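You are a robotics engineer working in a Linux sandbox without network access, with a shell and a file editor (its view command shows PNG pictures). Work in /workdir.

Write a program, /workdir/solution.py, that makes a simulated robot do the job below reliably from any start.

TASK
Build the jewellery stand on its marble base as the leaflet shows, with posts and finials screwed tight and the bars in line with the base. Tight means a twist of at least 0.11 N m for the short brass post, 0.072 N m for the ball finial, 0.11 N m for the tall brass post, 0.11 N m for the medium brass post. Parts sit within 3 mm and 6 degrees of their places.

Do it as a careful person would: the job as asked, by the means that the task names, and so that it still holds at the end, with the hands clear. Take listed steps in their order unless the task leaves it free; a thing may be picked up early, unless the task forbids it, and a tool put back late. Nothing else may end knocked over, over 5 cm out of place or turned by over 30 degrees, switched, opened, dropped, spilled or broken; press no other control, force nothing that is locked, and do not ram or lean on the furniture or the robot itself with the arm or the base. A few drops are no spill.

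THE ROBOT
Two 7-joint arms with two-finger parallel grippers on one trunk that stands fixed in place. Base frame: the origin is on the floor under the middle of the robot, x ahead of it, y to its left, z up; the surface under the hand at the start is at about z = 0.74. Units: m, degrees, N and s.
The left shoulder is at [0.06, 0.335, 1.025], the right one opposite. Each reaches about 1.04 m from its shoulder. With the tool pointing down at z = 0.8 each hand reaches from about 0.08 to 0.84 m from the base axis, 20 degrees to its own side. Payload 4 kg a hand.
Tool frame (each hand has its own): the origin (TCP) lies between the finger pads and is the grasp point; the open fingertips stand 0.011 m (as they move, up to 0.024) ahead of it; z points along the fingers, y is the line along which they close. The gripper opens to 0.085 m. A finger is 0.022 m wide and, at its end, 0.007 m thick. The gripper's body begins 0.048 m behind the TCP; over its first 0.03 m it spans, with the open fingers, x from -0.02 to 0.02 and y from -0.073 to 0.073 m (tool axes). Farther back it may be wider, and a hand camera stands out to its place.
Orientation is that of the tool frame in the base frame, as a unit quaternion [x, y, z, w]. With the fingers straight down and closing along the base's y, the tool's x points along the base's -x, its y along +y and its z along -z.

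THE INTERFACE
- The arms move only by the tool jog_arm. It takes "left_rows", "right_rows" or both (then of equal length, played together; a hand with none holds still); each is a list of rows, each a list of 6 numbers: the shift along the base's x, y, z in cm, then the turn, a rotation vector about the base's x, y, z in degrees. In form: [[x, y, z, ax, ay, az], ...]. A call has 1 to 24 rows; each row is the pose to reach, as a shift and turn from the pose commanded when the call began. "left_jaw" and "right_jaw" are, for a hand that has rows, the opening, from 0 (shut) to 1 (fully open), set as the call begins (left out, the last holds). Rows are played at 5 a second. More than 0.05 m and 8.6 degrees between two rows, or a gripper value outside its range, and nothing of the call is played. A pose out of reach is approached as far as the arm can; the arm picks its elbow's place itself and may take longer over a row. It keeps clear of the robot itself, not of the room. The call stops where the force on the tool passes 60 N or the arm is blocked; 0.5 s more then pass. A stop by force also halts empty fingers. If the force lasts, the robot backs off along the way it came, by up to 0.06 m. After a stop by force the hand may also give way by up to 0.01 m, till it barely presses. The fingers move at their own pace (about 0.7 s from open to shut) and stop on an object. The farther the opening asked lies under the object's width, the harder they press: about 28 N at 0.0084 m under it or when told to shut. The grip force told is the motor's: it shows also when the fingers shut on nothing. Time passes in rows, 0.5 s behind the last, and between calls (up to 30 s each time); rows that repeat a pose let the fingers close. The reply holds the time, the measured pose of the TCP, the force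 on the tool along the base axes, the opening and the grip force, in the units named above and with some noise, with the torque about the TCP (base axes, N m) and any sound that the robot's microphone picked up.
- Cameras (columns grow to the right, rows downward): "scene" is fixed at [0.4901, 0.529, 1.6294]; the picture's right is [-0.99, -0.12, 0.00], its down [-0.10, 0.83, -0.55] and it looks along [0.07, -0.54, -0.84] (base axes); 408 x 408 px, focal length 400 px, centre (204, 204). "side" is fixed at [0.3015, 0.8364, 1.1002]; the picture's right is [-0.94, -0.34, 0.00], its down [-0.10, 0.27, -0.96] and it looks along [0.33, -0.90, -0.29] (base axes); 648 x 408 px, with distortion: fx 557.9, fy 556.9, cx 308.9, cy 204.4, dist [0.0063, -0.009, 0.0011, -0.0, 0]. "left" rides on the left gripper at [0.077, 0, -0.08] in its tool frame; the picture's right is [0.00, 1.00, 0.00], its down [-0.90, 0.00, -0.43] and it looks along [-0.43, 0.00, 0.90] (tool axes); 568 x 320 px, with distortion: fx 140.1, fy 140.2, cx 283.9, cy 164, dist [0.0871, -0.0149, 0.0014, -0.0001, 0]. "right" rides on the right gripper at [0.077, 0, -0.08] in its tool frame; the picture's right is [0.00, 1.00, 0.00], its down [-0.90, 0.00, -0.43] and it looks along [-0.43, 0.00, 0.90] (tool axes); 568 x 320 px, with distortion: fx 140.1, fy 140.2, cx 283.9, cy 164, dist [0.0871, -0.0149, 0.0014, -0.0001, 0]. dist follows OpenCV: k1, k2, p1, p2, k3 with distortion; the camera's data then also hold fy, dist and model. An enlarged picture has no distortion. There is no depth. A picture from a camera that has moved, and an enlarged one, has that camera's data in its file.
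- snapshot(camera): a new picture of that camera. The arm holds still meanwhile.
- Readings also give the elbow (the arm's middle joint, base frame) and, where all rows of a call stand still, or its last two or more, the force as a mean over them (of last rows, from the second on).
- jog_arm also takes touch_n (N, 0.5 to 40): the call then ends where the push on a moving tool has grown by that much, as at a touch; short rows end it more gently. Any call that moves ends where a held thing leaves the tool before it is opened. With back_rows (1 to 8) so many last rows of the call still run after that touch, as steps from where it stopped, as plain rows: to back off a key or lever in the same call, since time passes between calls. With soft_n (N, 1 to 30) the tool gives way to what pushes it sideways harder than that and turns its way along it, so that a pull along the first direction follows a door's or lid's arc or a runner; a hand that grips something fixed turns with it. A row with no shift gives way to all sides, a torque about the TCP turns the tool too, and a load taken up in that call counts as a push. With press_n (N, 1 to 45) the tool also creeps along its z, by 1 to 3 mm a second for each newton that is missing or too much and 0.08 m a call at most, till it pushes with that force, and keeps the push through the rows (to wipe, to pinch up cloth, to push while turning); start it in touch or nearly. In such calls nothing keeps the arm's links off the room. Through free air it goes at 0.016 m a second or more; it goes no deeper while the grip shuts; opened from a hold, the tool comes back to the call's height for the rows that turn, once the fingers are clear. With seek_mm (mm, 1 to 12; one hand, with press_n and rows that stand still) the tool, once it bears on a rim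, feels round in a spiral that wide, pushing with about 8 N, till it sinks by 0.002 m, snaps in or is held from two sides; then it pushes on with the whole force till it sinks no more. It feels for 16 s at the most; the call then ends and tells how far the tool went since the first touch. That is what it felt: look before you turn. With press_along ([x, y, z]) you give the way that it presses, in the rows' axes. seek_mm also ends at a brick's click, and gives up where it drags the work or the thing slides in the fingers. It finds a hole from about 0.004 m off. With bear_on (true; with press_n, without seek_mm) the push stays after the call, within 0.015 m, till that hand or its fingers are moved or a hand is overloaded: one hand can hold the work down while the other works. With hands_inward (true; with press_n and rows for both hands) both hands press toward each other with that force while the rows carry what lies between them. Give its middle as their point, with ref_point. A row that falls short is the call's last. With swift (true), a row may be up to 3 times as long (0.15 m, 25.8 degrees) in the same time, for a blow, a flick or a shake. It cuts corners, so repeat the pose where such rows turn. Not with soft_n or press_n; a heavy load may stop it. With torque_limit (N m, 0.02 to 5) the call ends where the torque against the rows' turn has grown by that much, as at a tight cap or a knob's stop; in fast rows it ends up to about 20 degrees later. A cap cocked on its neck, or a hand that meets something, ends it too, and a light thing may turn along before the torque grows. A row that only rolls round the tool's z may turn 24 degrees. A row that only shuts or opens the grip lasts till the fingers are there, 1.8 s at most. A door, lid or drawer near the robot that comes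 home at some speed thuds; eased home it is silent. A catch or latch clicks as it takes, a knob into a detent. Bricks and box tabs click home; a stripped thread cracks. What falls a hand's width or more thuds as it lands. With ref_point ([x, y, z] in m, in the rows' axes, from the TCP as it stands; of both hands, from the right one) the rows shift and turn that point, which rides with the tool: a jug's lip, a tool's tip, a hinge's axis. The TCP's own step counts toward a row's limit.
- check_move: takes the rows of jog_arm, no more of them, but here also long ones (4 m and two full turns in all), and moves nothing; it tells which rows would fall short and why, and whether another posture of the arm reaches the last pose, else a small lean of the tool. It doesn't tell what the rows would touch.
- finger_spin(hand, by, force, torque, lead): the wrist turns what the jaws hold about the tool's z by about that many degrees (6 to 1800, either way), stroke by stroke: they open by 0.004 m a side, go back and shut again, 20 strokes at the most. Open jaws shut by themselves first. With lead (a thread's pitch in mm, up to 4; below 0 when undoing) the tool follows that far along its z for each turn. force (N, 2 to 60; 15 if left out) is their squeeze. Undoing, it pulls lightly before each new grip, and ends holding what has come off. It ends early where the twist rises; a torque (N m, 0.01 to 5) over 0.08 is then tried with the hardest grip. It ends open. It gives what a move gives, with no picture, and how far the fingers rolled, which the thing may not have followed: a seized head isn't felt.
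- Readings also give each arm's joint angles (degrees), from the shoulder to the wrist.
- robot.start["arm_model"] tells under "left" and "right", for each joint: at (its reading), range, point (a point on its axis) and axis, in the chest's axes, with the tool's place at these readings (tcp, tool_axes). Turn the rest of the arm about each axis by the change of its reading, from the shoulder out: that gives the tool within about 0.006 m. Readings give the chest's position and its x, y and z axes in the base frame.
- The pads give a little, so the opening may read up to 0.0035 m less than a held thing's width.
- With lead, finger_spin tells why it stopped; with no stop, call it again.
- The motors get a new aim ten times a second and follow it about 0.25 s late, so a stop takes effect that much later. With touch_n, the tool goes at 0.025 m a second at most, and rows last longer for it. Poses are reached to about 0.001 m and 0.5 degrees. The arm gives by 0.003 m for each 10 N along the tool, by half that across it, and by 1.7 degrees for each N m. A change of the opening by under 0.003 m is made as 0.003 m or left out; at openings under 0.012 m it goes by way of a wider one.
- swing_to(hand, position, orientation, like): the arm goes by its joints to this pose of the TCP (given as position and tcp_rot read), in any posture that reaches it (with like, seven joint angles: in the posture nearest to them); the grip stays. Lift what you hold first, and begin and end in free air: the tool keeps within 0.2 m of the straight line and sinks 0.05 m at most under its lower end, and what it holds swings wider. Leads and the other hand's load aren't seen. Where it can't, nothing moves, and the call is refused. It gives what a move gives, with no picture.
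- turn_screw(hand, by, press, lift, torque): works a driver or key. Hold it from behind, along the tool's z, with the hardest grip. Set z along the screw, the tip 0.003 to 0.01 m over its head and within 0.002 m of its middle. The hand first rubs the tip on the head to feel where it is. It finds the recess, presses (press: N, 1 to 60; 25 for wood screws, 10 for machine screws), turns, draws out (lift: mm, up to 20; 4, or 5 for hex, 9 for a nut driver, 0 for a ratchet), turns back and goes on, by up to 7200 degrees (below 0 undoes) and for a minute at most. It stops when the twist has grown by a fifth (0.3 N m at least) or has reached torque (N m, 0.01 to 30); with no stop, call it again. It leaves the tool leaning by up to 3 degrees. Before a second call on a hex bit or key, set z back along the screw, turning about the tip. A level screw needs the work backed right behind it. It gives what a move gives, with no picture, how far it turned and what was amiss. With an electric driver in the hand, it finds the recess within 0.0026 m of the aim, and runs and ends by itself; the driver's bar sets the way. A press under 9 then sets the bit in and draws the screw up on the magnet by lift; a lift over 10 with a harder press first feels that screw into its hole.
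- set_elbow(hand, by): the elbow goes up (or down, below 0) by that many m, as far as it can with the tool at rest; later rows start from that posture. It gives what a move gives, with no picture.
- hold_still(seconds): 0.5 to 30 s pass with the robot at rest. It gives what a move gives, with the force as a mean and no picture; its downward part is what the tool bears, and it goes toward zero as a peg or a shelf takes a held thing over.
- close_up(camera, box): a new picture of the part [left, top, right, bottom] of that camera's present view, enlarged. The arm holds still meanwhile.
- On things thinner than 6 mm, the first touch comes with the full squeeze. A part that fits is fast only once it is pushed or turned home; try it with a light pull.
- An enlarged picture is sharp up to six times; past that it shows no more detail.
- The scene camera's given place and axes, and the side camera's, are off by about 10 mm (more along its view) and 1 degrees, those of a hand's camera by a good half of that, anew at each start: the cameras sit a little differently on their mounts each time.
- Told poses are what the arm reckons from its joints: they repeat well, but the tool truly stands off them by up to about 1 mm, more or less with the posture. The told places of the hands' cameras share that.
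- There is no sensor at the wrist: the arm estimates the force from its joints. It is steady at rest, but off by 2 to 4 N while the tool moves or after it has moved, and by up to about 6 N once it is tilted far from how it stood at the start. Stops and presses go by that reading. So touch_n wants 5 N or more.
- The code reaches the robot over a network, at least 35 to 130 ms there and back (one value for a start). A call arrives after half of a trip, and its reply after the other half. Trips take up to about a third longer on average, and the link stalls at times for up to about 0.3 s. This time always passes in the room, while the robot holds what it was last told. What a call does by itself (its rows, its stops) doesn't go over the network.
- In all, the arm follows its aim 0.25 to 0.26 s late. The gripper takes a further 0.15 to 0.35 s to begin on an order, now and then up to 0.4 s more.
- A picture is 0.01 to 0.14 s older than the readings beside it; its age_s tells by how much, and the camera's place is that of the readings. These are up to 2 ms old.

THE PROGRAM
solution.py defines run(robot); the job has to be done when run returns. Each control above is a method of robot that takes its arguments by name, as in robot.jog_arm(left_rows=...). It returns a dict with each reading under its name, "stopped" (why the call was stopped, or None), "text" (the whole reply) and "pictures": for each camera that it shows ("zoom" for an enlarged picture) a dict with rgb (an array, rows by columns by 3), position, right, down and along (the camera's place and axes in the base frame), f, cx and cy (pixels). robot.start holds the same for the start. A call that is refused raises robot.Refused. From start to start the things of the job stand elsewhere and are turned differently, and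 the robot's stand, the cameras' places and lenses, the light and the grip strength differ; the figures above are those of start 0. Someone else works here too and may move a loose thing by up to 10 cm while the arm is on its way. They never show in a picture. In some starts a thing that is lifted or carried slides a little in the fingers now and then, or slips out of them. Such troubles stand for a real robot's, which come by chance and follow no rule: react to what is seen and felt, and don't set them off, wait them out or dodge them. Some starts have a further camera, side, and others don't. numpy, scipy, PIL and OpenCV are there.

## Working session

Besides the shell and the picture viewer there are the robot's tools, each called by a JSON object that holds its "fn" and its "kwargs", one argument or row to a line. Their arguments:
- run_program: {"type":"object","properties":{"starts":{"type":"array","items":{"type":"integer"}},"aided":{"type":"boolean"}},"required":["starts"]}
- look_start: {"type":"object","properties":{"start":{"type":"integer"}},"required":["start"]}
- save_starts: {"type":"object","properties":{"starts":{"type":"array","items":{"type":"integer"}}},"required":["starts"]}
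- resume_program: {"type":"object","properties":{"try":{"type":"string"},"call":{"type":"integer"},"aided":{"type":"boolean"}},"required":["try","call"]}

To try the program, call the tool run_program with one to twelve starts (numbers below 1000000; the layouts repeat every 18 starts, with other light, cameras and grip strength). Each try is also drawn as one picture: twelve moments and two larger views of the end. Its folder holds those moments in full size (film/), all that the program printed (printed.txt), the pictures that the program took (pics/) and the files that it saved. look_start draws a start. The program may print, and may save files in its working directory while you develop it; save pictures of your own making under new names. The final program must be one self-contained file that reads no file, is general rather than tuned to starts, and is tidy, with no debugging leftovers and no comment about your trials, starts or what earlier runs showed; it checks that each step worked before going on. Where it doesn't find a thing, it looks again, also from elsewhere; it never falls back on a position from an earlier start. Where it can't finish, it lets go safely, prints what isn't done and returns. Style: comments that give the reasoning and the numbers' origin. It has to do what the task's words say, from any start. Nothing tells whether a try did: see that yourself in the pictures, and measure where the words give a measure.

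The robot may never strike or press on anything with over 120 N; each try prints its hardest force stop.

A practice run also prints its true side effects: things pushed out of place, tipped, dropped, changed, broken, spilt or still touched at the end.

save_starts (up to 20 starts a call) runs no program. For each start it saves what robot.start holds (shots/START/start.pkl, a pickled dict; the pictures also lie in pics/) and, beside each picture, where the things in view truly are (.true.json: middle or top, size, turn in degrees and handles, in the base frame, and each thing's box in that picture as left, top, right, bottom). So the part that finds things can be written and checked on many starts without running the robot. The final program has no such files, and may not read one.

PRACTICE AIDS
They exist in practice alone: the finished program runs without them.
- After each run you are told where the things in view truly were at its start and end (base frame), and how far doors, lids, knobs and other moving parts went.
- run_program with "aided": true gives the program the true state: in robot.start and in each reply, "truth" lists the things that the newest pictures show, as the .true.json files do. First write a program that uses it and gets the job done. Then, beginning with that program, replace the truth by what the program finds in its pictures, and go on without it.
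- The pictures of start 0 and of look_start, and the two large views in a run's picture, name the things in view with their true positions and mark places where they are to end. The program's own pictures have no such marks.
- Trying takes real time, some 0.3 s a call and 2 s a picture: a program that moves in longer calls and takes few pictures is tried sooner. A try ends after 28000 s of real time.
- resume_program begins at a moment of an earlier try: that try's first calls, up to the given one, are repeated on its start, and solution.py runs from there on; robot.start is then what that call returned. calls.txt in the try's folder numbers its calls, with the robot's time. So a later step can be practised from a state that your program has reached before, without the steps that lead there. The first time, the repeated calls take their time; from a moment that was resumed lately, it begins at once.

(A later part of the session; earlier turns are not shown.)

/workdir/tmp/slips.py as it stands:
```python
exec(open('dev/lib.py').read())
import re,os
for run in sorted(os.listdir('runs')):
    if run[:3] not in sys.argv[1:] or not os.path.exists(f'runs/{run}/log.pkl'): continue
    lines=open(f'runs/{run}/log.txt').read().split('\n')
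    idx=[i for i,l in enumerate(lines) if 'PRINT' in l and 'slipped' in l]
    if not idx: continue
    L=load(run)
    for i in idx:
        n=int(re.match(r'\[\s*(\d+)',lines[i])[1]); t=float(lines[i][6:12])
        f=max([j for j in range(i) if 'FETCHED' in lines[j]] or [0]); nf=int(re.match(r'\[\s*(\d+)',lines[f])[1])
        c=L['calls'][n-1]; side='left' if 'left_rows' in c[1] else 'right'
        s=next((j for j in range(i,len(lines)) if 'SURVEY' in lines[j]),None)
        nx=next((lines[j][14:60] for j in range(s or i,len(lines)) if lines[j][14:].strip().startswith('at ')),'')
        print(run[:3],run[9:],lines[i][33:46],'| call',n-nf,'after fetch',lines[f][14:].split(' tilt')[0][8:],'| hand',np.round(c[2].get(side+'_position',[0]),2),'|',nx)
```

```bash
cd /workdir && sed -n '/STEP 13/,/STEP 14/p' runs/034_start141/log.txt | cut -c1-170 | grep -v stroke; echo; sed -n '/STEP 11/,/STEP 14/p' runs/034_start143/log.txt | cut -c1-230
```

```text
[ 699 1151.4] STEP 13 the middle finial, tight and with its bar in line
[ 705 1161.8]   at finial z149 [0.99 1.  ] [167 157] moved [ 0.5 -0.6 -0.3] 
[ 709 1166.0]   at_load finial z150 [1.] [135] moved [ 0.1 -0.1 -0.6] 
[ 710 1167.4] FETCHED finial left tilt 18 > 18 shift 0 roll 0 bite 10.0 yaw 195 w 0.0207
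[ 715 1174.7]   at post's end z152 [0.84 0.84] [49 49] moved [-0.8 -1.3 -0.3] 
[ 717 1175.9]   at_load finial z153 [1.] [95] moved [-0.1 -0.  -0.8] 
[ 719 1178.3]     stopped in row 1 (left hand): TOUCH ([0.6566, -0.0907, 0.9482], [0.4, -1.2, -0.4])
[ 721 1180.9]   holds True
[ 721 1180.9] INSERTED True [-0.1  0.2 -0.3]
[ 728 1188.7]   at finial z155 [0.96 0.96] [128 113] moved [-0.   0.4 -0.2] 
[ 734 1202.0]   at finial z157 [0.95 1.  ] [110 134] moved [ 0.8  1.  -0.1] 
[ 778 1326.7]   tight True
[ 783 1331.5]   skew 7.2 
[ 799 1362.9]   at finial z161 [0.99 1.  ] [ 99 125] moved [ 0.  -0.2 -0.2] 
[ 803 1380.9]   tight True
[ 808 1386.7]   skew 4.9 
[ 824 1420.4]   at finial z165 [0.98 1.  ] [102 125] moved [ 0.3  0.  -0.3] 
[ 828 1436.8]   tight True
[ 833 1441.7]   skew 5.6 
[ 849 1473.4]   at finial z169 [0.97 1.  ] [102 125] moved [ 0.   0.1 -0.2] 
[ 853 1489.6]   tight True
[ 858 1494.6]   skew 3.3 
[ 874 1525.9]   at finial z173 [0.96 1.  ] [101 126] moved [-0.2  0.  -0.2] 
[ 878 1542.8]   tight True
[ 883 1547.8]   skew 4.7 
[ 900 1580.6]   at finial z177 [0.98 1.  ] [100 125] moved [-0.2  0.1  0. ] 
[ 904 1597.3]   tight True
[ 909 1602.4]   skew 4.9 
[ 916 1619.7] PRINT Trouble: the bar on the tall post does not stay in line.
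[ 944 1651.0]   e_marble brass z191 [0.   0.9  0.9  0.93 0.89 0.   0.84 0.88 0.83 0.83 0.79 0.73] [  0  71 204 300  92   0 110 167 172 358 329 136] moved [-0.5 -0.1  0. ]
[ 944 1651.0] SURVEY [ 0.6228 -0.0897] 0.0 [('tray', [0.668, 0.186], 1), ('tray', [0.672, -0.37], 0), ('leaflet', [0.823, -0.044], 3)]
[ 944 1651.0]    
[ 950 1675.2]   at finial z193 [0.98 1.  ] [100 126] moved [ 0.3 -0.2 -0.1] 
[ 954 1691.5]   tight True
[ 959 1696.6]   skew 4.3 
[ 975 1728.3]   at finial z197 [0.98 1.  ] [102 126] moved [-0. -0. -0.] 
[ 979 1744.7]   tight True
[ 984 1749.9]   skew 1.2 
[ 985 1751.4] STEP 14 the pink cone

[ 421  603.4] STEP 11 the left finial, tight and with its bar in line
[ 427  613.6]   at finial z106 [0.96 0.98] [211 171] moved [-0.2  0.4 -0.4] 
[ 431  617.7]   at_load finial z107 [0.99] [123] moved [ 0.2 -0.  -0.4] 
[ 432  618.9] FETCHED finial left tilt 0 > 0 shift 0 roll 0 bite 10.0 yaw 255 w 0.0207
[ 437  624.2]   at post's end z109 [0.79 0.86] [62 59] moved [ 0.4  0.6 -0.2] 
[ 439  625.9]   at_load finial z110 [0.98] [104] moved [ 0.2 -0.  -0.4] 
[ 441  628.1]     stopped in row 1 (left hand): TOUCH ([0.6123, 0.1674, 0.8772], [1.0, -0.3, 0.2])
[ 443  631.1]     stopped in row 1 (left hand): TOUCH ([0.6124, 0.1673, 0.8771], [1.6, 0.7, -1.9])
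[ 443  631.1]   holds True
[ 443  631.1] INSERTED True [-0.3 -0.3 -0.3]
[ 449  635.6]   at finial z112 [0.9 1. ] [169 130] moved [-0.2 -0.  -0.3] 
[ 449  635.6]   stroke left (np.int64(140), np.int64(15))
[ 454  640.1]   at finial z114 [1.  0.9] [172 143] moved [-0.  -0.3 -0.6] 
[ 547  788.5]     fingers rolled: 0.0 | strokes: 2 | stopped: the twist at the wrist rose to the torque asked for
[ 548  789.2]   tight True
[ 549  790.2]   stroke left (np.int64(140), np.int64(15))
[ 553  793.3]   skew -2.7 
[ 554  794.6] STEP 12 the right finial, tight and with its bar in line
[ 562  803.6]   at finial z118 [0.96 1.  ] [214 170] moved [ 0.5  0.1 -0.1] 
[ 566  807.7]   at_load finial z119 [0.99] [96] moved [ 0.2 -0.2 -0.4] 
[ 567  808.7] FETCHED finial left tilt 0 > 0 shift 0 roll 0 bite 10.0 yaw 255 w 0.0207
[ 568  810.5]     heard: thud | stopped in row 5 (left hand): the held thing left the tool ([0.6119, 0.2803, 0.9579], [0.6, 1.2, 0.1])
[ 568  810.5] PRINT Trouble: the finial slipped out of the fingers.
[ 595  837.2]   e_marble brass z131 [0.96 0.94 0.93 0.78 0.93 0.9  0.   0.89 0.78 0.88 0.88 0.  ] [ 69 224 139 261 206  71   0 133 208 251 164   0] moved [ 0.4 -0.   0. ] 
[ 595  837.2] SURVEY [0.573  0.0603] -0.1 [('tray', [0.61, 0.34], 3), ('tray', [0.622, -0.22], 0), ('leaflet', [0.785, 0.06], 0)]
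[ 595  837.2]    finial [0.579 0.268 0.757] 
[ 602  863.1]   at finial LYING 55 pitch 16.2 z133 [0.95 1.  ] [227 126] moved [ 1.   0.7 -1.1] 
[ 610  875.4]   at finial LYING 55 pitch 16.2 z135 [0.99 0.92] [180 174] moved [-0.  -0.2 -0.3] 
[ 614  879.4]   at_load finial z136 [0.91] [159] moved [ 0.2  0.2 -0.5] 
[ 615  880.7]     stopped in row 2 (left hand): the held thing left the tool ([0.5852, 0.2768, 0.803], [2.8, 1.8, -0.7])
[ 615  880.7] PRINT Trouble: the finial slipped out of the fingers.
[ 642  908.6]   e_marble brass z148 [0.94 0.92 0.93 0.79 0.95 0.89 0.   0.93 0.8  0.89 0.84 0.  ] [ 70 226 134 260 208  72   0 132 210 248 163   0] moved [ 0.5 -0.1  0. ] 
[ 642  908.6] SURVEY [0.573  0.0603] -0.1 [('tray', [0.61, 0.34], 3), ('tray', [0.622, -0.22], 0), ('leaflet', [0.785, 0.059], 0)]
[ 642  908.6]    finial [0.596 0.257 0.757] 
[ 648  932.8]   at finial z150 [0.83 0.76] [156 156] moved [ 1.4  1.4 -0.8] 
[ 653  938.9]   at_load finial z151 [0.44] [146] moved [ 0.1 -4.9  7.3] 
[ 654  940.1] FETCHED finial left tilt 24 > 24 shift 0 roll 0 bite 10.0 yaw 90 w 0.0232
[ 660  946.6]   at post's end z153 [0.82 0.67] [45 43] moved [ 0.9  0.2 -0.3] 
[ 662  947.8]   at_load finial z154 [0.72] [46] moved [ 6.4 -2.2  5.8] 
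[ 664  950.2]     stopped in row 1 (left hand): TOUCH ([0.6064, -0.0444, 0.9129], [0.6, 0.4, -0.4])
[ 666  952.8]   holds False
[ 671  957.6]   at post's end z156 [0.84 0.68] [45 38] moved [ 0.2  0.3 -0.1] 
[ 673  959.4]   at_load finial z157 [0.81] [42] moved [ 7.  -2.3  6.5] 
[ 675  961.9]     stopped in row 1 (left hand): TOUCH ([0.6068, -0.0444, 0.9126], [0.9, 0.1, -0.7])
[ 678  974.2]   holds False
[ 679  976.0] INSERTED False [ 9.3  3.5 13.6]
[ 686  985.9] SET DOWN finial [0.453 0.16  0.74 ] upright
[ 691  990.8]   at finial z159 [0.98 0.99] [160 164] moved [ 0.   0.1 -0.3] 
[ 696  995.6]   at_load finial z160 [0.94] [127] moved [ 0.   0.2 -0.3] 
[ 697  997.4] FETCHED finial left tilt 0 > 0 shift 0 roll 0 bite 10.0 yaw 90 w 0.0213
[ 704 1004.6]   at post's end z162 [0.  0.8] [ 0 46] moved [-0.6 -1.1  0.1] 
[ 706 1005.6]   at_load finial z163 [0.93] [87] moved [ 0.3  0.  -0.6] 
[ 710 1010.4]   holds False
[ 711 1011.2] INSERTED False [-0.5 -0.2 15.1]
[ 714 1017.3]     stopped in row 1 (left hand): TOUCH ([0.4133, 0.0602, 0.7675], [0.5, 0.0, 0.8])
[ 716 1020.1] SET DOWN finial [0.413 0.06  0.74 ] upright
[ 722 1032.3]   at finial z165 [0.77 0.84] [168 178] moved [-0.2 -2.2 -2.9] 
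[ 728 1044.1]   at finial LYING 27 pitch 46.4 z167 [0.9  0.83] [200 201] moved [-0.3  0.4  0.1] 
[ 733 1051.9]   at finial LYING 102 pitch 28.6 z169 [0.72 0.98] [191 134] moved [ 0.9 -0.6  0.1] 
[ 740 1065.8]   at finial LYING 86 pitch 17.0 z171 [0.72 0.85] [219 218] moved [-0.5 -0.2  1.9] 
[ 746 1078.1]   at finial LYING 91 pitch 17.0 z173 [0.79 0.93] [154 176] moved [ 0.5 -0.2 -0. ] 
[ 751 1083.6]   at_load finial z174 [0.66] [161] moved [ 0.2 -0.9  0.8] 
[ 752 1084.8] FETCHED finial left tilt 26 > -40 shift 0 roll 0 bite 5.2 yaw 91 w 0.0216
[ 754 1089.7]     stopped in row 1 (left hand): TOUCH ([0.4161, 0.1499, 0.7693], [3.1, 1.3, 0.6])
[ 756 1091.8] SET DOWN finial [0.413 0.16  0.74 ] upright
[ 762 1105.0]   at finial LYING 92 pitch 15.7 z176 [1. 1.] [206 202] moved [-1.9  2.6 -1.4] 
[ 767 1110.2]   at finial LYING 92 pitch 15.7 z178 [1. 1.] [189 178] moved [-0.2  0.3 -0.4] 
[ 772 1114.8]   at_load finial z179 [0.95] [130] moved [-0.1 -0.  -0.6] 
[ 773 1116.7] FETCHED finial right tilt -18 > 47 shift 0 roll 0 bite 6.4 yaw 272 w 0.0213
[ 775 1121.7]     stopped in row 1 (right hand): TOUCH ([0.4163, 0.1493, 0.7668], [-0.3, 0.4, -0.1])
[ 777 1123.8] SET DOWN finial [0.413 0.16  0.74 ] upright
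[ 783 1135.1]   at finial z181 [1.   0.99] [214 192] moved [ 0.9 -0.8 -0.3] 
[ 788 1140.2]   at_load finial z182 [0.94] [125] moved [-0.1  0.1 -0.5] 
[ 789 1141.4] FETCHED finial left tilt -6 > -6 shift 0 roll 0 bite 10.0 yaw 75 w 0.0207
[ 795 1147.2]   at post's end z184 [0.88 0.7 ] [66 60] moved [-0.1  0.6 -0.2] 
[ 797 1148.1]   at_load finial z185 [1.] [106] moved [ 0.1 -0.1  1. ] 
[ 799 1150.3]     stopped in row 1 (left hand): TOUCH ([0.6118, -0.0477, 0.9107], [1.3, 1.6, -0.1])
[ 801 1153.2]     stopped in row 1 (left hand): TOUCH ([0.6114, -0.047, 0.9107], [0.9, 0.2, -2.0])
[ 801 1153.2]   holds True
[ 801 1153.2] INSERTED True [ 0.3  0.4 -1.6]
[ 811 1162.2]   at finial z187 [1. 1.] [175 149] moved [ 0.4  0.6 -0.3] 
[ 811 1162.2]   stroke left (np.int64(295), np.int64(0))
[ 820 1176.0]   at finial z189 [0.99 0.94] [147 143] moved [ 0.2  0.1 -0.5] 
[ 863 1296.8]     fingers rolled: 0.0 | strokes: 2 | stopped: the twist at the wrist rose to the torque asked for
[ 864 1297.6]   tight True
[ 865 1298.5]   stroke left (np.int64(295), np.int64(0))
[ 869 1303.0]   skew 0.7 
[ 870 1304.4] STEP 13 the middle finial, tight and with its bar in line
[ 876 1310.2]   at finial z193 [1.   0.99] [210 171] moved [ 0.9  0.4 -0.3] 
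[ 880 1314.3]   at_load finial z194 [0.97] [126] moved [ 0.3 -0.7 -1.1] 
[ 881 1315.6] FETCHED finial left tilt 0 > 0 shift 0 roll 0 bite 10.0 yaw 285 w 0.0213
[ 886 1320.3]   at post's end z196 [0.85 0.8 ] [62 59] moved [ 0.7  1.  -0.3] 
[ 888 1321.2]   at_load finial z197 [0.84] [97] moved [ 0.3  0.2 -0.3] 
[ 890 1323.3]     stopped in row 1 (left hand): TOUCH ([0.6124, 0.0607, 0.9468], [-0.6, 0.3, 0.1])
[ 892 1326.4]     stopped in row 1 (left hand): TOUCH ([0.6126, 0.0607, 0.9467], [-0.7, 0.9, -2.6])
[ 892 1326.4]   holds True
[ 892 1326.4] INSERTED True [-0.1 -0.2 -0.2]
[ 898 1330.6]   at finial z199 [0.96 1.  ] [174  84] moved [-0.1 -0.3 -0.3] 
[ 898 1330.6]   stroke left (np.int64(300), np.int64(5))
[ 903 1334.4]   at finial z201 [0.99 0.93] [ 89 143] moved [ 0.6 -0.1 -0.2] 
[ 946 1450.3]     fingers rolled: 0.0 | strokes: 2 | stopped: the twist at the wrist rose to the torque asked for
[ 947 1451.0]   tight True
[ 948 1452.0]   stroke left (np.int64(300), np.int64(5))
[ 952 1455.5]   skew -4.0 
[ 959 1470.8]   stroke left (np.int64(300), np.int64(5))
[ 965 1479.6]   at finial z205 [0.49 1.  ] [ 85 136] moved [ 0.8  0.1 -0.6] 
[ 968 1495.3]     fingers rolled: 0.0 | strokes: 2 | stopped: the twist at the wrist rose to the torque asked for
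[ 969 1496.0]   tight True
[ 970 1497.0]   stroke left (np.int64(300), np.int64(5))
[ 974 1500.3]   skew -0.9 
[ 975 1501.6] STEP 14 the pink cone
```

```bash
cd /workdir && grep -ho "heard: [a-z ,]*" runs/03[234]_*/log.txt | sort | uniq -c; python tmp/slips.py 034 2>&1 | tail -20; cat src/p0_head.py src/p1_things.py
```

```text
      1 heard: thud 
034 138 collar slippe | call 1 after fetch collar left | hand [0.58 0.28 0.82] |   at collar z59 [0.95 0.94] [167 200] moved [-
034 139 collar slippe | call 4 after fetch collar left | hand [ 0.64 -0.07  0.82] |   at collar z60 [0.97 0.98] [200 200] moved [ 
034 140 short post sl | call 1 after fetch short post left | hand [0.69 0.28 0.87] |   at short post z67 [0.97 0.96] [238 209] move
034 141 finial slippe | call 26 after fetch bar right | hand [0.67 0.25 0.8 ] |   at finial z121 [1.   0.99] [201 162] moved [
034 142 collar slippe | call 2 after fetch collar left | hand [0.62 0.18 0.82] |   at collar z51 [0.86 0.98] [200 200] moved [ 
034 142 collar slippe | call 2 after fetch collar left | hand [0.62 0.26 0.82] |   at collar z139 [0.74 0.99] [200 200] moved [
034 142 lid slipped o | call 13 after fetch lid right | hand [0.57 0.02 0.86] |   at lid z299 [1.   0.94] [185 200] moved [ 0.
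034 143 finial slippe | call 1 after fetch finial left | hand [0.61 0.28 0.96] |   at finial LYING 55 pitch 16.2 z133 [0.95 1. 
034 143 finial slippe | call 48 after fetch finial left | hand [0.59 0.28 0.8 ] |   at finial z150 [0.83 0.76] [156 156] moved [
"""Builds the jewellery stand with two arms and their hand cameras.

The cameras are calibrated on the marble's veins, and the parts are found by colour and outline.
Each part is looked at closely, picked up, set on its seat by sight and feel, and looked at again.
Posts and finials are turned home in strokes and proved tight with a torque stop. When a step goes
wrong, the hands are freed, everything is found anew, and the step is tried again.
"""
from contextlib import suppress
from functools import partial
from itertools import product

import cv2
import numpy as np
from scipy import ndimage
from scipy.spatial import ConvexHull
from scipy.spatial.transform import Rotation

MM = 0.001
UP = np.array([0.0, 0.0, 1.0])
DOWN = np.diag([-1.0, 1.0, -1.0])  # the tool's axes with the fingers straight down
TABLE = 0.74  # its height, as the task gives it
CHANCE = np.random.default_rng(0)  # varies the views and grips of a step that keeps failing


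class Trouble(Exception):
    """A step did not work; the message says what was seen or felt."""


def turned(axes, degrees):
    return Rotation.from_euler(axes, degrees, degrees=True).as_matrix()


def length(vectors):
    return np.linalg.norm(vectors, axis=-1)


def unit(vectors):
    return vectors / length(vectors)[..., None]


def azimuth(vectors):
    return np.degrees(np.arctan2(vectors[..., 1], vectors[..., 0]))


def wrapped(degrees, period=360):
    return (degrees + period / 2) % period - period / 2


def grid(centre, half, step):
    """Points over a level rectangle; rows run along x and columns along y."""
    x, y = (middle + np.arange(-reach, reach + step / 2, step) for middle, reach in zip(centre, half))
    return np.stack(np.broadcast_arrays(x[:, None], y, centre[2]), -1)


# ---------------------------------------------------------------------------------------------
# The things. Their sizes are those of the kit, in mm; their places come from the pictures alone.
# ---------------------------------------------------------------------------------------------

def lathe(*profile, y=0):
    """The corners of a round, convex piece with these (radius, height) pairs."""
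    around = turned("z", np.arange(0, 360, 11.25)[:, None])[:, :, 0]
    return np.vstack([radius * around + [0, y, height] for radius, height in profile]) * MM


def block(x, y, z):
    """The corners of a box with these (from, to) pairs."""
    return np.array(list(product(x, y, z))) * MM


def edge_points(hull):
    """Points along the creases of a convex hull, at most 4 mm apart."""
    for face, neighbours, plane in zip(hull.simplices, hull.neighbors, hull.equations):
        for corner, neighbour in enumerate(neighbours):
            if plane[:3] @ hull.equations[neighbour, :3] < 0.999:
                a, b = hull.points[np.delete(face, corner)]
                yield np.linspace(a, b, int(length(b - a) / (4 * MM)) + 2)


class Shape:
    """A form of convex pieces, with its origin in the middle of its underside and z up.

    trim: pieces of another colour than the rest.  lying: its tilts at rest on its side, or leaning on something.
    width: where it is gripped.  tips: the least height of the fingertips over its underside.
    waist: the least height of the pads' point of contact.  bite: that point's way from the tips.
    balance: where along its axis it is gripped when it lies.  thread: its turns, of 1 mm each.
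    """

    def __init__(self, *pieces, trim=(), lying=(), width=0, tips=2, waist=0, bite=14, balance=13, thread=0):
        self.pieces, self.trim, self.lying, self.thread = pieces, trim, lying, thread
        self.width, self.tips, self.waist, self.bite, self.balance = MM * np.r_[width, tips, waist, bite, balance]
        hulls = [ConvexHull(piece) for piece in (*pieces, *trim)]
        self.planes = [np.unique(hull.equations.round(6), axis=0) for hull in hulls]
        points = np.vstack([run for hull in hulls for run in edge_points(hull)])
        self.cloud = points[np.unique((points / (4 * MM)).round(), axis=0, return_index=True)[1]]
        self.corners = np.vstack([*pieces, *trim])
        self.low, self.high = self.corners.min(0), self.corners.max(0)
        self.middle, self.height = (self.low + self.high) / 2, self.high[2]

    def gap(self, points, pieces=None):
        """How far points lie outside the form, or its first few pieces; below zero inside."""
        return np.min([(points @ planes[:, :3].T + planes[:, 3]).max(-1) for planes in self.planes[:pieces]], 0)


def post_shape(shaft):
    """A shaft with a spigot on top, for the bar and the finial."""
    return Shape(lathe((8, 0), (8, shaft - 1), (7, shaft)), lathe((3, shaft), (3, shaft + 20), (2, shaft + 21)),
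                 lying=(90,), width=16, waist=shaft - 12, balance=shaft / 2, thread=3)


def tray_shape(x, y, *rails):
    """Only a tray's rim and rails can be in the way; they stand 11 mm over the table."""
    return Shape(*(block((side * x, side * (x - 3)), (-y, y), (0, 11)) for side in (-1, 1)),
                 *(block((-x, x), (side * y, side * (y - 3)), (0, 11)) for side in (-1, 1)),
                 *(block((-125, -5), (rail - 3, rail + 3), (0, 11)) for rail in rails))


BALL = [(11 * np.sin(angle), 13 - 11 * np.cos(angle)) for angle in np.linspace(0.5, 3.1, 12)]
COLLAR = Shape(lathe((16, 0), (16, 8.5), (14.5, 10)), lying=(40,), width=32, balance=5)
POSTS = {"short": post_shape(60), "tall": post_shape(130), "medium": post_shape(95)}  # the leaflet's order
BAR = Shape(block((-9, 9), (-49, 49), (0, 14)), trim=[lathe((3, 14), (3, 20), y=y) for y in (-43, 43)],
            lying=(90, 165), width=18, balance=7)
FINIAL = Shape(lathe(*BALL), lathe((8, 0), (8, 5)), lying=(76.6,), width=22, waist=13, bite=10, thread=6)
CONE = Shape(lathe((13, 0), (13, 18), (3.5, 55), (2, 56)), lying=(104.4,), width=26, tips=2.5)
CONE_COLOURS = "pink", "teal", "cream"  # the leaflet's order
POT = Shape(lathe((24, 0), (24, 26)), lying=(90, 40), width=48, tips=10)
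LID = Shape(lathe((23.5, 6), (23.5, 10)), lathe((19, 0), (19, 6)), trim=[lathe((7, 10), (7, 26))], width=14, tips=12)
LID_PLUG = 6 * MM  # how deep the lid sits in the pot
STUD = Shape(lathe((3, 0.5), (3, 16), (2, 17)))
TRAY_PIN = Shape(lathe((2.5, 0), (2.5, 7)))  # posts and finials come standing on these
PEG = Shape(lathe((3, 0), (3, 13), (2, 14)))
RING = Shape(lathe((28.5, 0), (28.5, 7)))  # the pot's place
SPIGOT = 21 * MM  # its length
SPIGOT_END = Shape(lathe((3, 0), (3, 6), (2, 7)))  # what shows of a post above its bar
MARBLE = Shape(block((-70, 70), (-135, 135), (-20, 0)))
TRAYS = {"blue": tray_shape(125, 95), "dark": tray_shape(150, 95, -35, 35)}
# The leaflet is an A3 board that leans back by 30 degrees on a wedge.
LEAFLET = Shape(np.vstack([block((0, 150), (-210, 210), (0,)), block((150,), (-210, 210), (260,))]))

# On the marble, from its middle (x away from the robot, y to the left), from left to right.
STUDS = np.array([[39, 107.5, 0], [39, 0, 0], [39, -107.5, 0]]) * MM
PEGS = np.array([[-39, 105.4, 0], [-39, 58.1, 0], [-39, 10.8, 0]]) * MM
RING_PLACE = np.array([-39, -80.5, 0]) * MM
TRAY_FLOOR, TRAY_RAILS, MARBLE_TOP = TABLE + np.array([5, 11, 20]) * MM  # the bars come lying on the rails


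class Thing:
    """A shape at a place: foot is the middle of its underside, turn holds its axes."""

    def __init__(self, name, shape, colour, foot=None, turn=np.eye(3)):
        self.name, self.shape, self.colour, self.foot, self.turn = name, shape, colour, foot, turn
        self.real = self  # what a copy stands for

    def at(self, foot, turn):
        copy = Thing(self.name, self.shape, self.colour, foot, turn)
        copy.real = self.real
        return copy

    def copy(self):
        return self.at(self.foot, self.turn)

    def is_like(self, other):
        return self.shape is other.shape and self.colour == other.colour

    def placed(self, points):
        return points @ self.turn.T + self.foot

    def gap(self, points):
        return self.shape.gap((points - self.foot) @ self.turn)

    @property
    def middle(self):
        return self.placed(self.shape.middle)

    @property
    def cloud(self):
        return self.placed(self.shape.cloud)

    @property
    def bottom(self):
        return self.placed(self.shape.corners)[:, 2].min()

    @property
    def top(self):
        return self.placed(self.shape.corners)[:, 2].max()

    @property
    def upright(self):
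        return self.turn[2, 2] > 0.9  # within 26 degrees

    @property
    def yaw(self):
        return azimuth(self.turn[:, 1]) - 90

    def resting(self, turn, point):
        """The thing turned so, with its point of balance over a point and its bottom level with that."""
        thing = self.at(point - turn[:, 2] * self.shape.balance, turn)
        return thing.at(thing.foot + UP * (point[2] - thing.bottom), turn)

    @property
    def ground(self):
        """The point under its point of balance, level with its bottom."""
        return np.r_[self.placed(UP * self.shape.balance)[:2], self.bottom]

    def hulls(self):
        return [self.placed(piece) for piece in (*self.shape.pieces, *self.shape.trim)]
```

```bash
cd /workdir && cat src/p2_vision.py
```

```text
# ---------------------------------------------------------------------------------------------
# Seeing
# ---------------------------------------------------------------------------------------------

# Typical tones of the materials (see tones), taken against the white of the marble.
PALETTE = {
    "brass": [(1.15, 0.32, -1.0), (0.7, 0.22, -1.0), (0.35, 0.14, -1.6), (0.6, 0.2, 0.0)],
    "walnut": [(0.6, -0.04, -0.9)],
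    "pink": [(0.3, -0.28, -0.6), (0.15, -0.16, 0.1)],
    "teal": [(-1.05, 0.5, -1.1), (-0.65, 0.33, -1.1)],
    "cream": [(0.27, 0.06, -0.3), (0.2, 0.05, 0.2)],
    "table": [(-0.03, 0.12, -0.3), (-0.03, 0.12, -1.0)],
    "white": [(0.0, 0.0, 0.0), (0.03, 0.0, -0.7)],
    "dark": [(-0.05, -0.02, -1.35)],
    "blue": [(-0.58, -0.09, -0.9)],
}
TONE_WEIGHTS = np.float32([1, 2.5, 0.2])  # the green axis spreads least, brightness goes with the light
CONFIRMED = 0.5  # a thing is there if edges show along this share of its outline


def tones(rgb):
    """Red against blue, green against both, and brightness, as logarithms: shade barely moves the first two."""
    red, green, blue = np.moveaxis(np.log(cv2.GaussianBlur(rgb.astype(np.float32), (0, 0), 0.8) + 8), 2, 0)
    return np.dstack([red - blue, green - (red + blue) / 2, (red + green + blue) / 3])


class Camera:
    """What calibrate() learns of a hand's camera."""

    def __init__(self):
        self.offset = np.zeros(7)  # shift and turn on its mount, in its own axes; the arm's error in height
        self.white = np.float32([0, 0, 5.3])  # the marble's tones


class View:
    """An enlarged picture; blinds are the convex pieces of the hand that are in it."""

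    def __init__(self, camera, picture, blinds=()):
        self.camera, self.rgb, self.blinds = camera, picture["rgb"], blinds
        self.told_place = np.array(picture["position"])
        told_axes = np.array([picture["right"], picture["down"], picture["along"]]).T
        self.told_axes = Rotation.from_matrix(told_axes).as_matrix()
        self.focal = picture["f"]
        self.centre = np.array([picture["cx"], picture["cy"]]) - 0.5  # OpenCV counts from a pixel's middle
        self.correct(camera.offset)

    def correct(self, offset):
        self.place = self.told_place + self.told_axes @ offset[:3] + UP * offset[6]
        self.axes = self.told_axes @ Rotation.from_rotvec(offset[3:6]).as_matrix()

    def tones(self):
        return tones(self.rgb) - self.camera.white

    def materials(self):
        """For each material, the picture of where it shows."""
        seen = self.tones()
        far = np.array([np.min([length((seen - np.float32(tone)) * TONE_WEIGHTS) for tone in typical], 0)
                        for typical in PALETTE.values()])
        return {name: far.argmin(0) == index for index, name in enumerate(PALETTE)}

    def pixels(self, points):
        local = (points - self.place) @ self.axes
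        return local[..., :2] / np.maximum(local[..., 2:], 5 * MM) * self.focal + self.centre

    def on_level(self, pixels, height):
        rays = (pixels - self.centre) / self.focal @ self.axes[:, :2].T + self.axes[:, 2]
        return self.place + rays * (height - self.place[2]) / rays[..., 2:]

    def sample(self, image, points):
        """The image laid out on a level grid of points."""
        rows, columns = np.array(points.shape[:2]) - 1
        corners = np.array([[0, 0], [columns, 0], [0, rows], [columns, rows]])
        local = (points[corners[:, 1], corners[:, 0]] - self.place) @ self.axes
        steps = np.array([(local[1] - local[0]) / columns, (local[2] - local[0]) / rows, local[0]]).T
        lens = np.array([[self.focal, 0, self.centre[0]], [0, self.focal, self.centre[1]], [0, 0, 1]])
        flat = cv2.warpPerspective(image, lens @ steps, (columns + 1, rows + 1),
                                   flags=cv2.INTER_LINEAR | cv2.WARP_INVERSE_MAP)
        flat[(points - self.place) @ self.axes[:, 2] < 0] = 0
        return flat

    def cover(self, hulls):
        """The picture of where convex pieces show."""
        mask = np.zeros(self.rgb.shape[:2], np.uint8)
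        for hull in hulls:
            cv2.fillConvexPoly(mask, cv2.convexHull(self.pixels(hull).round().astype(np.int32)), 1)
        return mask

    def hidden(self, hulls=()):
        """The picture of what the hand and other pieces hide, with a margin."""
        return cv2.dilate(self.cover([*self.blinds, *hulls]), np.ones((7, 7), np.uint8))


def shares(views, images, points):
    """The mean over the views of their images, on a level grid; the last channel tells where there is a view."""
    total = sum(view.sample(image, points) for view, image in zip(views, images))
    return total / np.maximum(total[..., -1:], 0.9)


def with_seen(view, layers):
    """Layers of a view stacked with the mask of what it sees, for shares()."""
    return np.dstack([*layers, np.ones(view.rgb.shape[:2])]).astype(np.float32) * (1 - view.hidden())[..., None]


def best_rectangle(inside, outside, points, half):
    """The middle, turn and score (0 to 2) of the rectangle that best holds one map and is ringed by another."""
    step = points[1, 0, 0] - points[0, 0, 0]
    kernel = grid((0, 0, 0), [step * np.ceil((np.hypot(*half) + 0.015) / step)] * 2, step)
    found = []
    for yaw in range(-40, 41):
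        beyond = (np.abs(kernel @ turned("z", yaw))[..., :2] - half).max(-1)
        bands = [(beyond <= 0) & (beyond > -0.03), (beyond > 0) & (beyond < 0.015)]
        score = sum(cv2.filter2D(image, -1, band / band.sum(), borderType=cv2.BORDER_CONSTANT)
                    for image, band in zip((inside, outside), bands))
        best = np.unravel_index(score.argmax(), score.shape)
        found.append((points[best], turned("z", yaw), score[best]))
    return max(found, key=lambda rectangle: rectangle[2])


def find_marble(views):
    """The marble is the pale, colourless rectangle; the table's own tone stands in for a white balance."""
    images = []
    for view in views:
        seen = view.tones()
        table = np.median(seen[(seen[..., 1] > 0.05) & (seen[..., 2] > -1)], 0)
        redder, greener, brighter = np.moveaxis(seen - table, 2, 0)
        images.append(with_seen(view, [(np.abs(redder) < 0.25) & (greener < -0.07) & (brighter > -0.4)]))
    points = grid((0.6, 0, MARBLE_TOP), (0.3, 0.45), 2 * MM)
    pale = shares(views, images, points)[..., 0]
    foot, turn, score = best_rectangle(pale, 1 - pale, points, MARBLE.high[:2])
    return Thing("marble", MARBLE, "white", foot, turn) if score > 1.35 else None  # a bare table scores 1


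def find_fixtures(views, marble):
    """The trays and the leaflet, which the hands have to keep clear of."""
    names = ["blue", "dark", "white", "table"]
    images = [with_seen(view, [materials[name] for name in names])
              for view in views for materials in [view.materials()]]
    points = grid((0.66, 0, TRAY_FLOOR), (0.34, 0.65), 2 * MM)
    blue, dark, white, table, seen = np.moveaxis(shares(views, images, points), 2, 0)
    found = []
    for name, share in (("blue", blue), ("dark", dark)):
        middle, turn, score = best_rectangle(share, table, points, TRAYS[name].high[:2])
        if score > 1.1:
            found.append(Thing("tray", TRAYS[name], name, np.r_[middle[:2], TABLE], turn))
    # Of the leaflet, which stands behind the rest, the front edge and the ends show against the table.
    behind = (points[..., 0] > marble.foot[0] + 0.1) * seen
    for tray in found:
        behind *= (np.abs((points - tray.foot) @ tray.turn)[..., :2] > tray.shape.high[:2] + 5 * MM).any(-1)
    middle, turn, score = best_rectangle((1 - table) * behind, table * behind, points, (0.03, LEAFLET.high[1]))
    if score > 0.9:
        found.append(Thing("leaflet", LEAFLET, "white", np.r_[(middle - 0.03 * turn[:, 0])[:2], TABLE], turn))
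        fit(found[-1], views, shifts([10 * MM, 0, 0], [0, 10 * MM, 0]) + turns(0.05 * UP), found[:-1], (15, 8, 4, 2))
    return found


def match_veins(views, marble, step, reach):
    """Rows of (view, other view, pixel in one, pixel in the other) that show the same bit of the marble's veins."""
    half = 16  # of a patch, in steps
    local = grid((0, 0, 0), (0.09, 0.155), step)
    points = marble.placed(local)
    maps = []
    for view in views:
        top = view.sample(view.tones() + 9, points) - 9
        usable = (np.abs(local[..., :2]) < MARBLE.high[:2] - 4 * MM).all(-1) & (top[..., 2] > -1.1)
        usable &= np.abs(top[..., :2]).max(-1) < 0.3  # the brass pins stand off the plane
        veins = cv2.GaussianBlur(top[..., 2], (0, 0), 1.2) - cv2.GaussianBlur(top[..., 2], (0, 0), 6)
        maps.append((veins, ndimage.minimum_filter(usable, 2 * half + 3, mode="constant")))
    matches = []
    for a, (veins, usable) in enumerate(maps):
        corners = cv2.goodFeaturesToTrack(veins, 25, 0.05, half, mask=usable.astype(np.uint8), blockSize=15)
        corners = [] if corners is None else corners[:, 0, ::-1].astype(int)
        for (row, column), (b, (other, also_usable)) in product(corners, enumerate(maps)):
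            patch = veins[row - half:row + half + 1, column - half:column + half + 1]
            top, left = max(row - half - reach, 0), max(column - half - reach, 0)
            window = other[top:row + half + reach + 1, left:column + half + reach + 1]
            score = cv2.matchTemplate(window, patch, cv2.TM_CCOEFF_NORMED)
            i, j = np.unravel_index(score.argmax(), score.shape)
            there = (top + i + half, left + j + half)
            peaked = score[i, j] > 0.8 and 0 < i < score.shape[0] - 1 and 0 < j < score.shape[1] - 1
            if a != b and peaked and also_usable[there]:
                # The top of a parabola through the peak and its two neighbours, each way.
                finer = [(p - r) / (2 * (p + r - 2 * q)) for p, q, r in (score[i - 1:i + 2, j], score[i, j - 1:j + 2])]
                point = points[there] + marble.turn[:, :2] @ finer * step
                matches.append((a, b, *views[a].pixels(points[row, column]), *views[b].pixels(point)))
    return np.array(matches)


def likeliest(amounts, slopes, gaps, weights, widths):
    """The amounts, each expected within 1 of zero, that best close the gaps left by the present ones.

    slopes tell how much each amount closes each gap; gaps that stay wider than their widths lose their weight.
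    """
    gaps = gaps + slopes @ amounts
    for _ in range(10):
        weighted = slopes.T * weights / (1 + ((gaps - slopes @ amounts) / widths) ** 2)
        amounts = np.linalg.solve(weighted @ slopes + np.eye(len(amounts)), weighted @ gaps)
    return amounts, np.abs(gaps - slopes @ amounts)


def calibrate(camera, views, marble):
    """Sets the camera's offset so that views from all round agree on the veins; returns whether they then do."""
    def apart(amounts):
        errors, gaps = amounts * spread, np.zeros((len(matches), 3))
        for index, (view, of_arm) in enumerate(zip(views, errors[7:].reshape(-1, 6))):
            view.correct(errors[:7] + np.r_[of_arm, 0])
            first, second = matches[:, 0] == index, matches[:, 1] == index
            gaps[first] += view.on_level(matches[first, 2:4], MARBLE_TOP)
            gaps[second] -= view.on_level(matches[second, 4:6], MARBLE_TOP)
        return gaps[:, :2].ravel()

    # The camera is off by some 6 mm and 0.01 rad on its mount, and the arm by up to 1 mm anew in each posture.
    spread = np.r_[np.repeat([6 * MM, 0.01], 3), MM, np.tile(np.repeat([0.5 * MM, 0.0015], 3), len(views))]
    amounts = np.zeros(len(spread))
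    for step, reach in ((0.8 * MM, 30), (0.4 * MM, 8)):
        matches = match_veins(views, marble, step, reach)
        if len(matches) < 100:
            return False
        gaps = apart(amounts)
        slopes = np.array([gaps - apart(amounts + way) for way in np.eye(len(amounts))]).T
        amounts, _ = likeliest(amounts, slopes, gaps, (0.3 * MM) ** -2, step * reach / 12)
        misses = np.abs(apart(amounts))
    points = grid(marble.foot, (0.05, 0.11), 2 * MM)
    seen = np.vstack([view.sample(tones(view.rgb), points) for view in views])
    camera.offset, camera.white = (amounts * spread)[:7], np.median(seen[seen[..., 2] > 4.2], 0)
    return np.median(misses) < 0.3 * MM


def outline(view, thing, hidden):
    """Points on the thing's outline that the view shows, with the outline's outward normals in the picture."""
    points, normals = [], []
    for piece in map(thing.placed, thing.shape.pieces):
        pixels = view.pixels(piece)
        ring = cv2.convexHull(pixels.astype(np.float32), returnPoints=False)[:, 0]
        ring = np.r_[ring, ring[0]]
        sides = np.diff(pixels[ring], axis=0)
        way = np.r_[0, np.cumsum(length(sides))]
        at = np.arange(0.5, way[-1], max(2.5, way[-1] / 200))
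        points.append(np.array([np.interp(at, way, values) for values in piece[ring].T]).T)
        normals.append(unit(sides[np.searchsorted(way, at) - 1, ::-1] * [1, -1]))
    points, normals = np.vstack(points), np.vstack(normals)
    blocked = np.pad((hidden | view.cover(thing.hulls()))[3:-3, 3:-3], 3, constant_values=1)
    outside = np.clip(view.pixels(points) + 2.5 * normals, 0, np.array(blocked.shape[::-1]) - 1)
    column, row = outside.round().astype(int).T
    shown = blocked[row, column] == 0
    return points[shown], normals[shown]


def find_edges(seen, pixels, normals, colour, reach):
    """How far out along each normal the colour gives way to what lies beyond it; NaN where it does not.

    seen holds the tones and the plain colours of the picture.
    """
    if not len(pixels):
        return np.zeros(0)
    steps = np.arange(-2 * reach - 8, 2 * reach + 9) / 2
    lines = (pixels[:, None] + normals[:, None] * steps[:, None]).astype(np.float32)
    profile, plain = (cv2.remap(image, lines[..., 0], lines[..., 1], cv2.INTER_CUBIC, borderMode=cv2.BORDER_REPLICATE)
                      for image in seen)
    profile = profile[..., :2] * TONE_WEIGHTS[:2]
    beyond = profile[:, -4:].mean(1, keepdims=True)
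    toward = np.float32(PALETTE[colour][0][:2]) * TONE_WEIGHTS[:2] - beyond
    contrast = length(toward) + 1e-6
    # Part of the contrast counts in full: brass mirrors what is round it and so is dull at its sides.
    inside = np.clip(((profile - beyond) * toward).sum(-1) / contrast / np.minimum(0.8 * contrast, 0.45), 0, 1)
    if colour == "cream":  # its lit side burns out to white, which then only outshines what lies beyond
        brighter = (plain - plain[:, -4:].mean(1, keepdims=True)).mean(-1)
        inside = np.maximum(inside, np.clip(brighter / 20, 0, 1) * (plain.max(-1) > 245))
    rise = ndimage.correlate1d(inside, np.r_[1:7, 0, -6:0] / 21, axis=1, mode="nearest")
    rough = steps[(rise * np.exp(-0.25 * (steps / reach) ** 2)).argmax(1)]
    # Blur carries a bright colour outward, so the edge itself is the steepest step close by.
    slope = length(ndimage.correlate1d(plain, [1, 1, 0, -1, -1], axis=1, mode="nearest"))
    fine = steps[(slope * np.exp(-((steps + 0.5 - rough[:, None]) / 3) ** 2)).argmax(1)]
    return np.where((rise.max(1) > 0.3) & (contrast[:, 0] > 0.15), fine, np.nan)


def shifts(*ways):
    return [np.r_[way, 0, 0, 0] for way in ways]


def turns(*ways):
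    return [np.r_[0, 0, 0, way] for way in ways]


def fit(thing, views, freedom, others=(), reaches=(5, 3, 1.5, 1)):
    """Moves the thing till its outline lies on the edges in the views.

    freedom lists the ways in which it may move (shifts, and turns about its middle), each as large
    as its likely error; reaches are the search widths of the rounds, in mm. Each view may also be
    shifted, as the arm errs by up to 1 mm, and may show edges a little too far out or in.
    Returns for each view how many points of the outline it confirms, and how many it shows.
    """
    start, freedom = thing.copy(), np.array(freedom)
    amounts, seen = np.zeros(len(freedom) + 3 * len(views)), []
    for view in views:
        far = length(thing.middle - view.place)
        # No edge is to be expected behind a nearer thing, or before one of the same colour.
        masks = [hull for other in others if length(other.middle - view.place) < far or other.colour == thing.colour
                 for hull in other.hulls()]
        scale = view.focal * MM / max((thing.middle - view.place) @ view.axes[:, 2], 0.05)  # pixels for a mm
        view_error = 0.2 + 2 * far  # mm; the error in the arm's angles counts for more from afar
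        seen.append(((view.tones(), np.float32(view.rgb)), view.hidden(masks), scale, view_error))
    for reach in reaches:
        slopes, gaps, owners = [], [], []
        for index, (view, (image, hidden, scale, view_error)) in enumerate(zip(views, seen)):
            points, normals = outline(view, thing, hidden)
            pixels = view.pixels(points)
            ways = freedom[:, None, :3] + np.cross(freedom[:, None, 3:], points - thing.middle)
            by_thing = ((view.pixels(points + ways / 100) - pixels) * normals).sum(-1).T * 100 / scale
            by_view = np.zeros((len(points), len(views), 3))
            by_view[:, index] = np.c_[normals * view_error, np.full(len(points), 0.15)]
            by_view = by_view.reshape(-1, 3 * len(views))
            slopes.append(np.c_[by_thing, by_view])
            pixels += normals * scale * (by_view @ amounts[len(freedom):])[:, None]
            gaps.append(find_edges(image, pixels, normals, thing.colour, 2 + round(reach * scale)) / scale)
            owners.append(np.full(len(points), index))
        shown, found = np.array([len(each) for each in gaps]), np.isfinite(np.concatenate(gaps))
        slopes, gaps, owners = (np.concatenate(each)[found] for each in (slopes, gaps, owners))
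        noise = np.array([0.15 + 0.6 / scale for _, _, scale, _ in seen])[owners]  # mm; 0.6 pixels of it are blur
        # Neighbouring points err alike, so a view counts as 30 of them at the most.
        weights = np.minimum(30 / shown[owners], 1) / noise ** 2
        amounts, misses = likeliest(amounts, slopes, gaps, weights, np.maximum(noise, reach / 4))
        change = amounts[:len(freedom)] @ freedom
        thing.turn = Rotation.from_rotvec(change[3:]).as_matrix() @ start.turn
        thing.foot = start.middle + change[:3] - thing.turn @ thing.shape.middle
    return np.bincount(owners[misses < 2 * noise], minlength=len(views)), shown


def floor_under(point, bases):
    """The level at this point: that of the marble, of a tray's floor or of the table."""
    for base in bases:
        if base.shape is not LEAFLET and (np.abs((point - base.foot) @ base.turn) < base.shape.high)[:2].all():
            return MARBLE_TOP if base.shape is MARBLE else TRAY_FLOOR
    return TABLE


def loose_ways(thing):
    """The ways in which a thing can move on a level floor and show it."""
    return shifts([4 * MM, 0, 0], [0, 4 * MM, 0]) + turns(0.2 * UP) * (thing.shape is BAR or not thing.upright)


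def leaning_ways(thing):
    """The ways in which a thing can differ from that if it rests on something: a fallen one, or a bar, may lean."""
    axes = [thing.turn[:, 1]] * (not thing.upright) + [np.cross(thing.turn[:, 1], UP)] * (thing.shape is BAR)
    return shifts(4 * MM * UP) + turns(*(0.15 * axis for axis in axes))


def share(confirmed, shown):
    """The share of an outline that the counts of fit() confirm; under 30 points prove little."""
    return confirmed.sum() / max(shown.sum(), 30)


def fit_at_rest(thing, views, others, bases):
    """Fits a loose thing and sets it on what bears it, unless it clearly leans. Returns its share()."""
    level = thing.copy()
    leaning = share(*fit(thing, views, loose_ways(thing) + leaning_ways(thing), others))
    floors = np.array([floor_under(thing.middle, bases)] + [TRAY_RAILS] * (thing.shape is BAR))
    level = level.resting(turned("z", thing.yaw - level.yaw) @ level.turn,
                          np.r_[thing.ground[:2], floors[np.abs(floors - thing.bottom).argmin()]])
    resting = share(*fit(level, views, loose_ways(level), others, (2, 1, 1)))
    if thing.upright or resting > leaning - 0.1:
        thing.foot, thing.turn = level.foot, level.turn
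        return resting
    return leaning


def knobs_shown(bar, views):
    """The share of brass where a bar's knobs are to be seen; they hide under a bar on its back."""
    covers = [view.cover(bar.hulls()[1:]) > view.hidden() for view in views]
    brass = np.concatenate([view.materials()["brass"][cover] for view, cover in zip(views, covers)])
    return max(brass.sum() / max(len(brass), 1), 0.2 * (bar.turn[2, 2] < -0.5))


def refine(thing, views, others, loose):
    """The thing as close views show it, with the counts of fit().

    What does not fit well is sought farther off and, if it is loose, leaning and in its other poses of rest.
    """
    def guesses():
        yield thing.copy(), shifts(0.7 * MM * UP), (3, 2, 1, 1)
        yield thing.copy(), shifts(0.7 * MM * UP), (6, 4, 2, 1)
        if loose:
            yield thing.copy(), leaning_ways(thing), (6, 4, 2, 1)
            for turn in rest_turns(thing.shape, 30):
                guess = thing.resting(turned("z", thing.yaw) @ turn, thing.ground)
                yield guess, leaning_ways(guess), (6, 4, 2, 1)

    best = (-1,)
    for guess, ways, reaches in guesses():
        counts = fit(guess, views, loose_ways(guess) + ways, others, reaches)
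        worth = share(*counts)
        if loose and thing.shape is BAR:  # its outline is much the same whichever face is up
            worth *= 0.5 + min(knobs_shown(guess, views), 0.5)
        if worth > best[0] + 0.03:
            best = worth, guess, *counts
        if best[0] > 0.92:  # a wrong pose never explains this much
            break
    return best[1:]


def rest_turns(shape, step):
    """The turns in which a part can rest, this many degrees apart."""
    upright = [(yaw, 0) for yaw in (np.arange(-90, 90, step / 1.5) if shape is BAR else [0])]
    return turned("ZY", upright + list(product(range(0, 360, step), shape.lying)))


def likely_places(part, space, points, steps):
    """Rows of (score, thing) where a part may be, standing and lying.

    space holds the share of its colour at levels over a grid of points; a part is where its own
    space is full of that colour and the shell round it is not.
    """
    def mean(cells, offsets):
        x, y, z = (offsets / steps).round().astype(int).T
        offsets = (x * space.shape[1] + y) * space.shape[2] + z.clip(0, space.shape[2] - 1)
        return sum(space.take(cells * space.shape[2] + offset, mode="clip") for offset in offsets) / len(offsets)

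    shape, choose = part.shape, np.random.default_rng(0).permutation
    spans = (np.arange(-half, half, 3 * MM) for half in (shape.high - shape.low) / 2 + 9 * MM)
    probes = np.stack(np.meshgrid(*spans), -1).reshape(-1, 3)
    gap = shape.gap(probes + shape.middle, len(shape.pieces))
    cells = np.flatnonzero(space.max(2) > 0.5)
    poses = list(product(rest_turns(shape, 15), (TRAY_FLOOR, MARBLE_TOP)))
    heights = [floor - TABLE - ((shape.corners - shape.middle) @ turn[2]).min() for turn, floor in poses]
    best, chosen = np.zeros((2, 2, points[..., 0].size))
    for index, ((turn, floor), height) in enumerate(zip(poses, heights)):
        offsets, lies = probes @ turn.T + UP * height, int(turn[2, 2] < 0.9)
        shell = (gap > 3 * MM) & (gap < 7 * MM) & (offsets[:, 2] > floor - TABLE + 2 * MM)
        kept = cells[mean(cells, UP[None] * height) > 0.1]
        scores = mean(kept, choose(offsets[gap < -MM])[:150]) - mean(kept, choose(offsets[shell])[:250])
        scores *= 0.8 if lies else 1  # of its many turns one always fits by chance
        better = scores > best[lies, kept]
        best[lies, kept[better]], chosen[lies, kept[better]] = scores[better], index
    best, chosen = (each.reshape(2, *points.shape[:2]) for each in (best, chosen.astype(int)))
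    for lies, *cell in np.argwhere((best > 0.2) & (best == ndimage.maximum_filter(best, (1, 9, 9)))):
        index = chosen[lies][tuple(cell)]
        turn = poses[index][0]
        yield best[lies][tuple(cell)], part.at(points[tuple(cell)] + UP * heights[index] - turn @ shape.middle, turn)


def find_parts(views, parts, others, bases):
    """Things like these parts that show in the views, leaving out what the others account for."""
    steps, offers = np.array([2, 2, 4]) * MM, []
    points = grid((0.62, 0, TABLE), (0.32, 0.65), steps[0])
    materials = [view.materials() for view in views]
    for colour in sorted({part.colour for part in parts}):
        kinds = {part.shape: part for part in parts if part.colour == colour}
        images = [with_seen(view, [shown[colour]]) for view, shown in zip(views, materials)]
        heights = np.arange(0, max(shape.height for shape in kinds) + 0.035, steps[2])
        space = np.dstack([shares(views, images, points + UP * height)[..., 0].copy() for height in heights])
        offers += [offer for part in kinds.values() for offer in likely_places(part, space, points, steps)]
    found = []
    for _, thing in sorted(offers, key=lambda offer: -offer[0]):
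        def is_free():
            printed = any(base.shape is LEAFLET and base.gap(thing.middle) < -8 * MM for base in bases)  # a picture
            return not printed and all(other.gap(thing.middle) > 4 * MM for other in [*others, *found])

        wanted = sum(map(thing.is_like, found)) < sum(map(thing.is_like, parts))
        if wanted and is_free() and fit_at_rest(thing, views, [*others, *found], bases) > CONFIRMED and is_free():
            found.append(thing)
    return found
```

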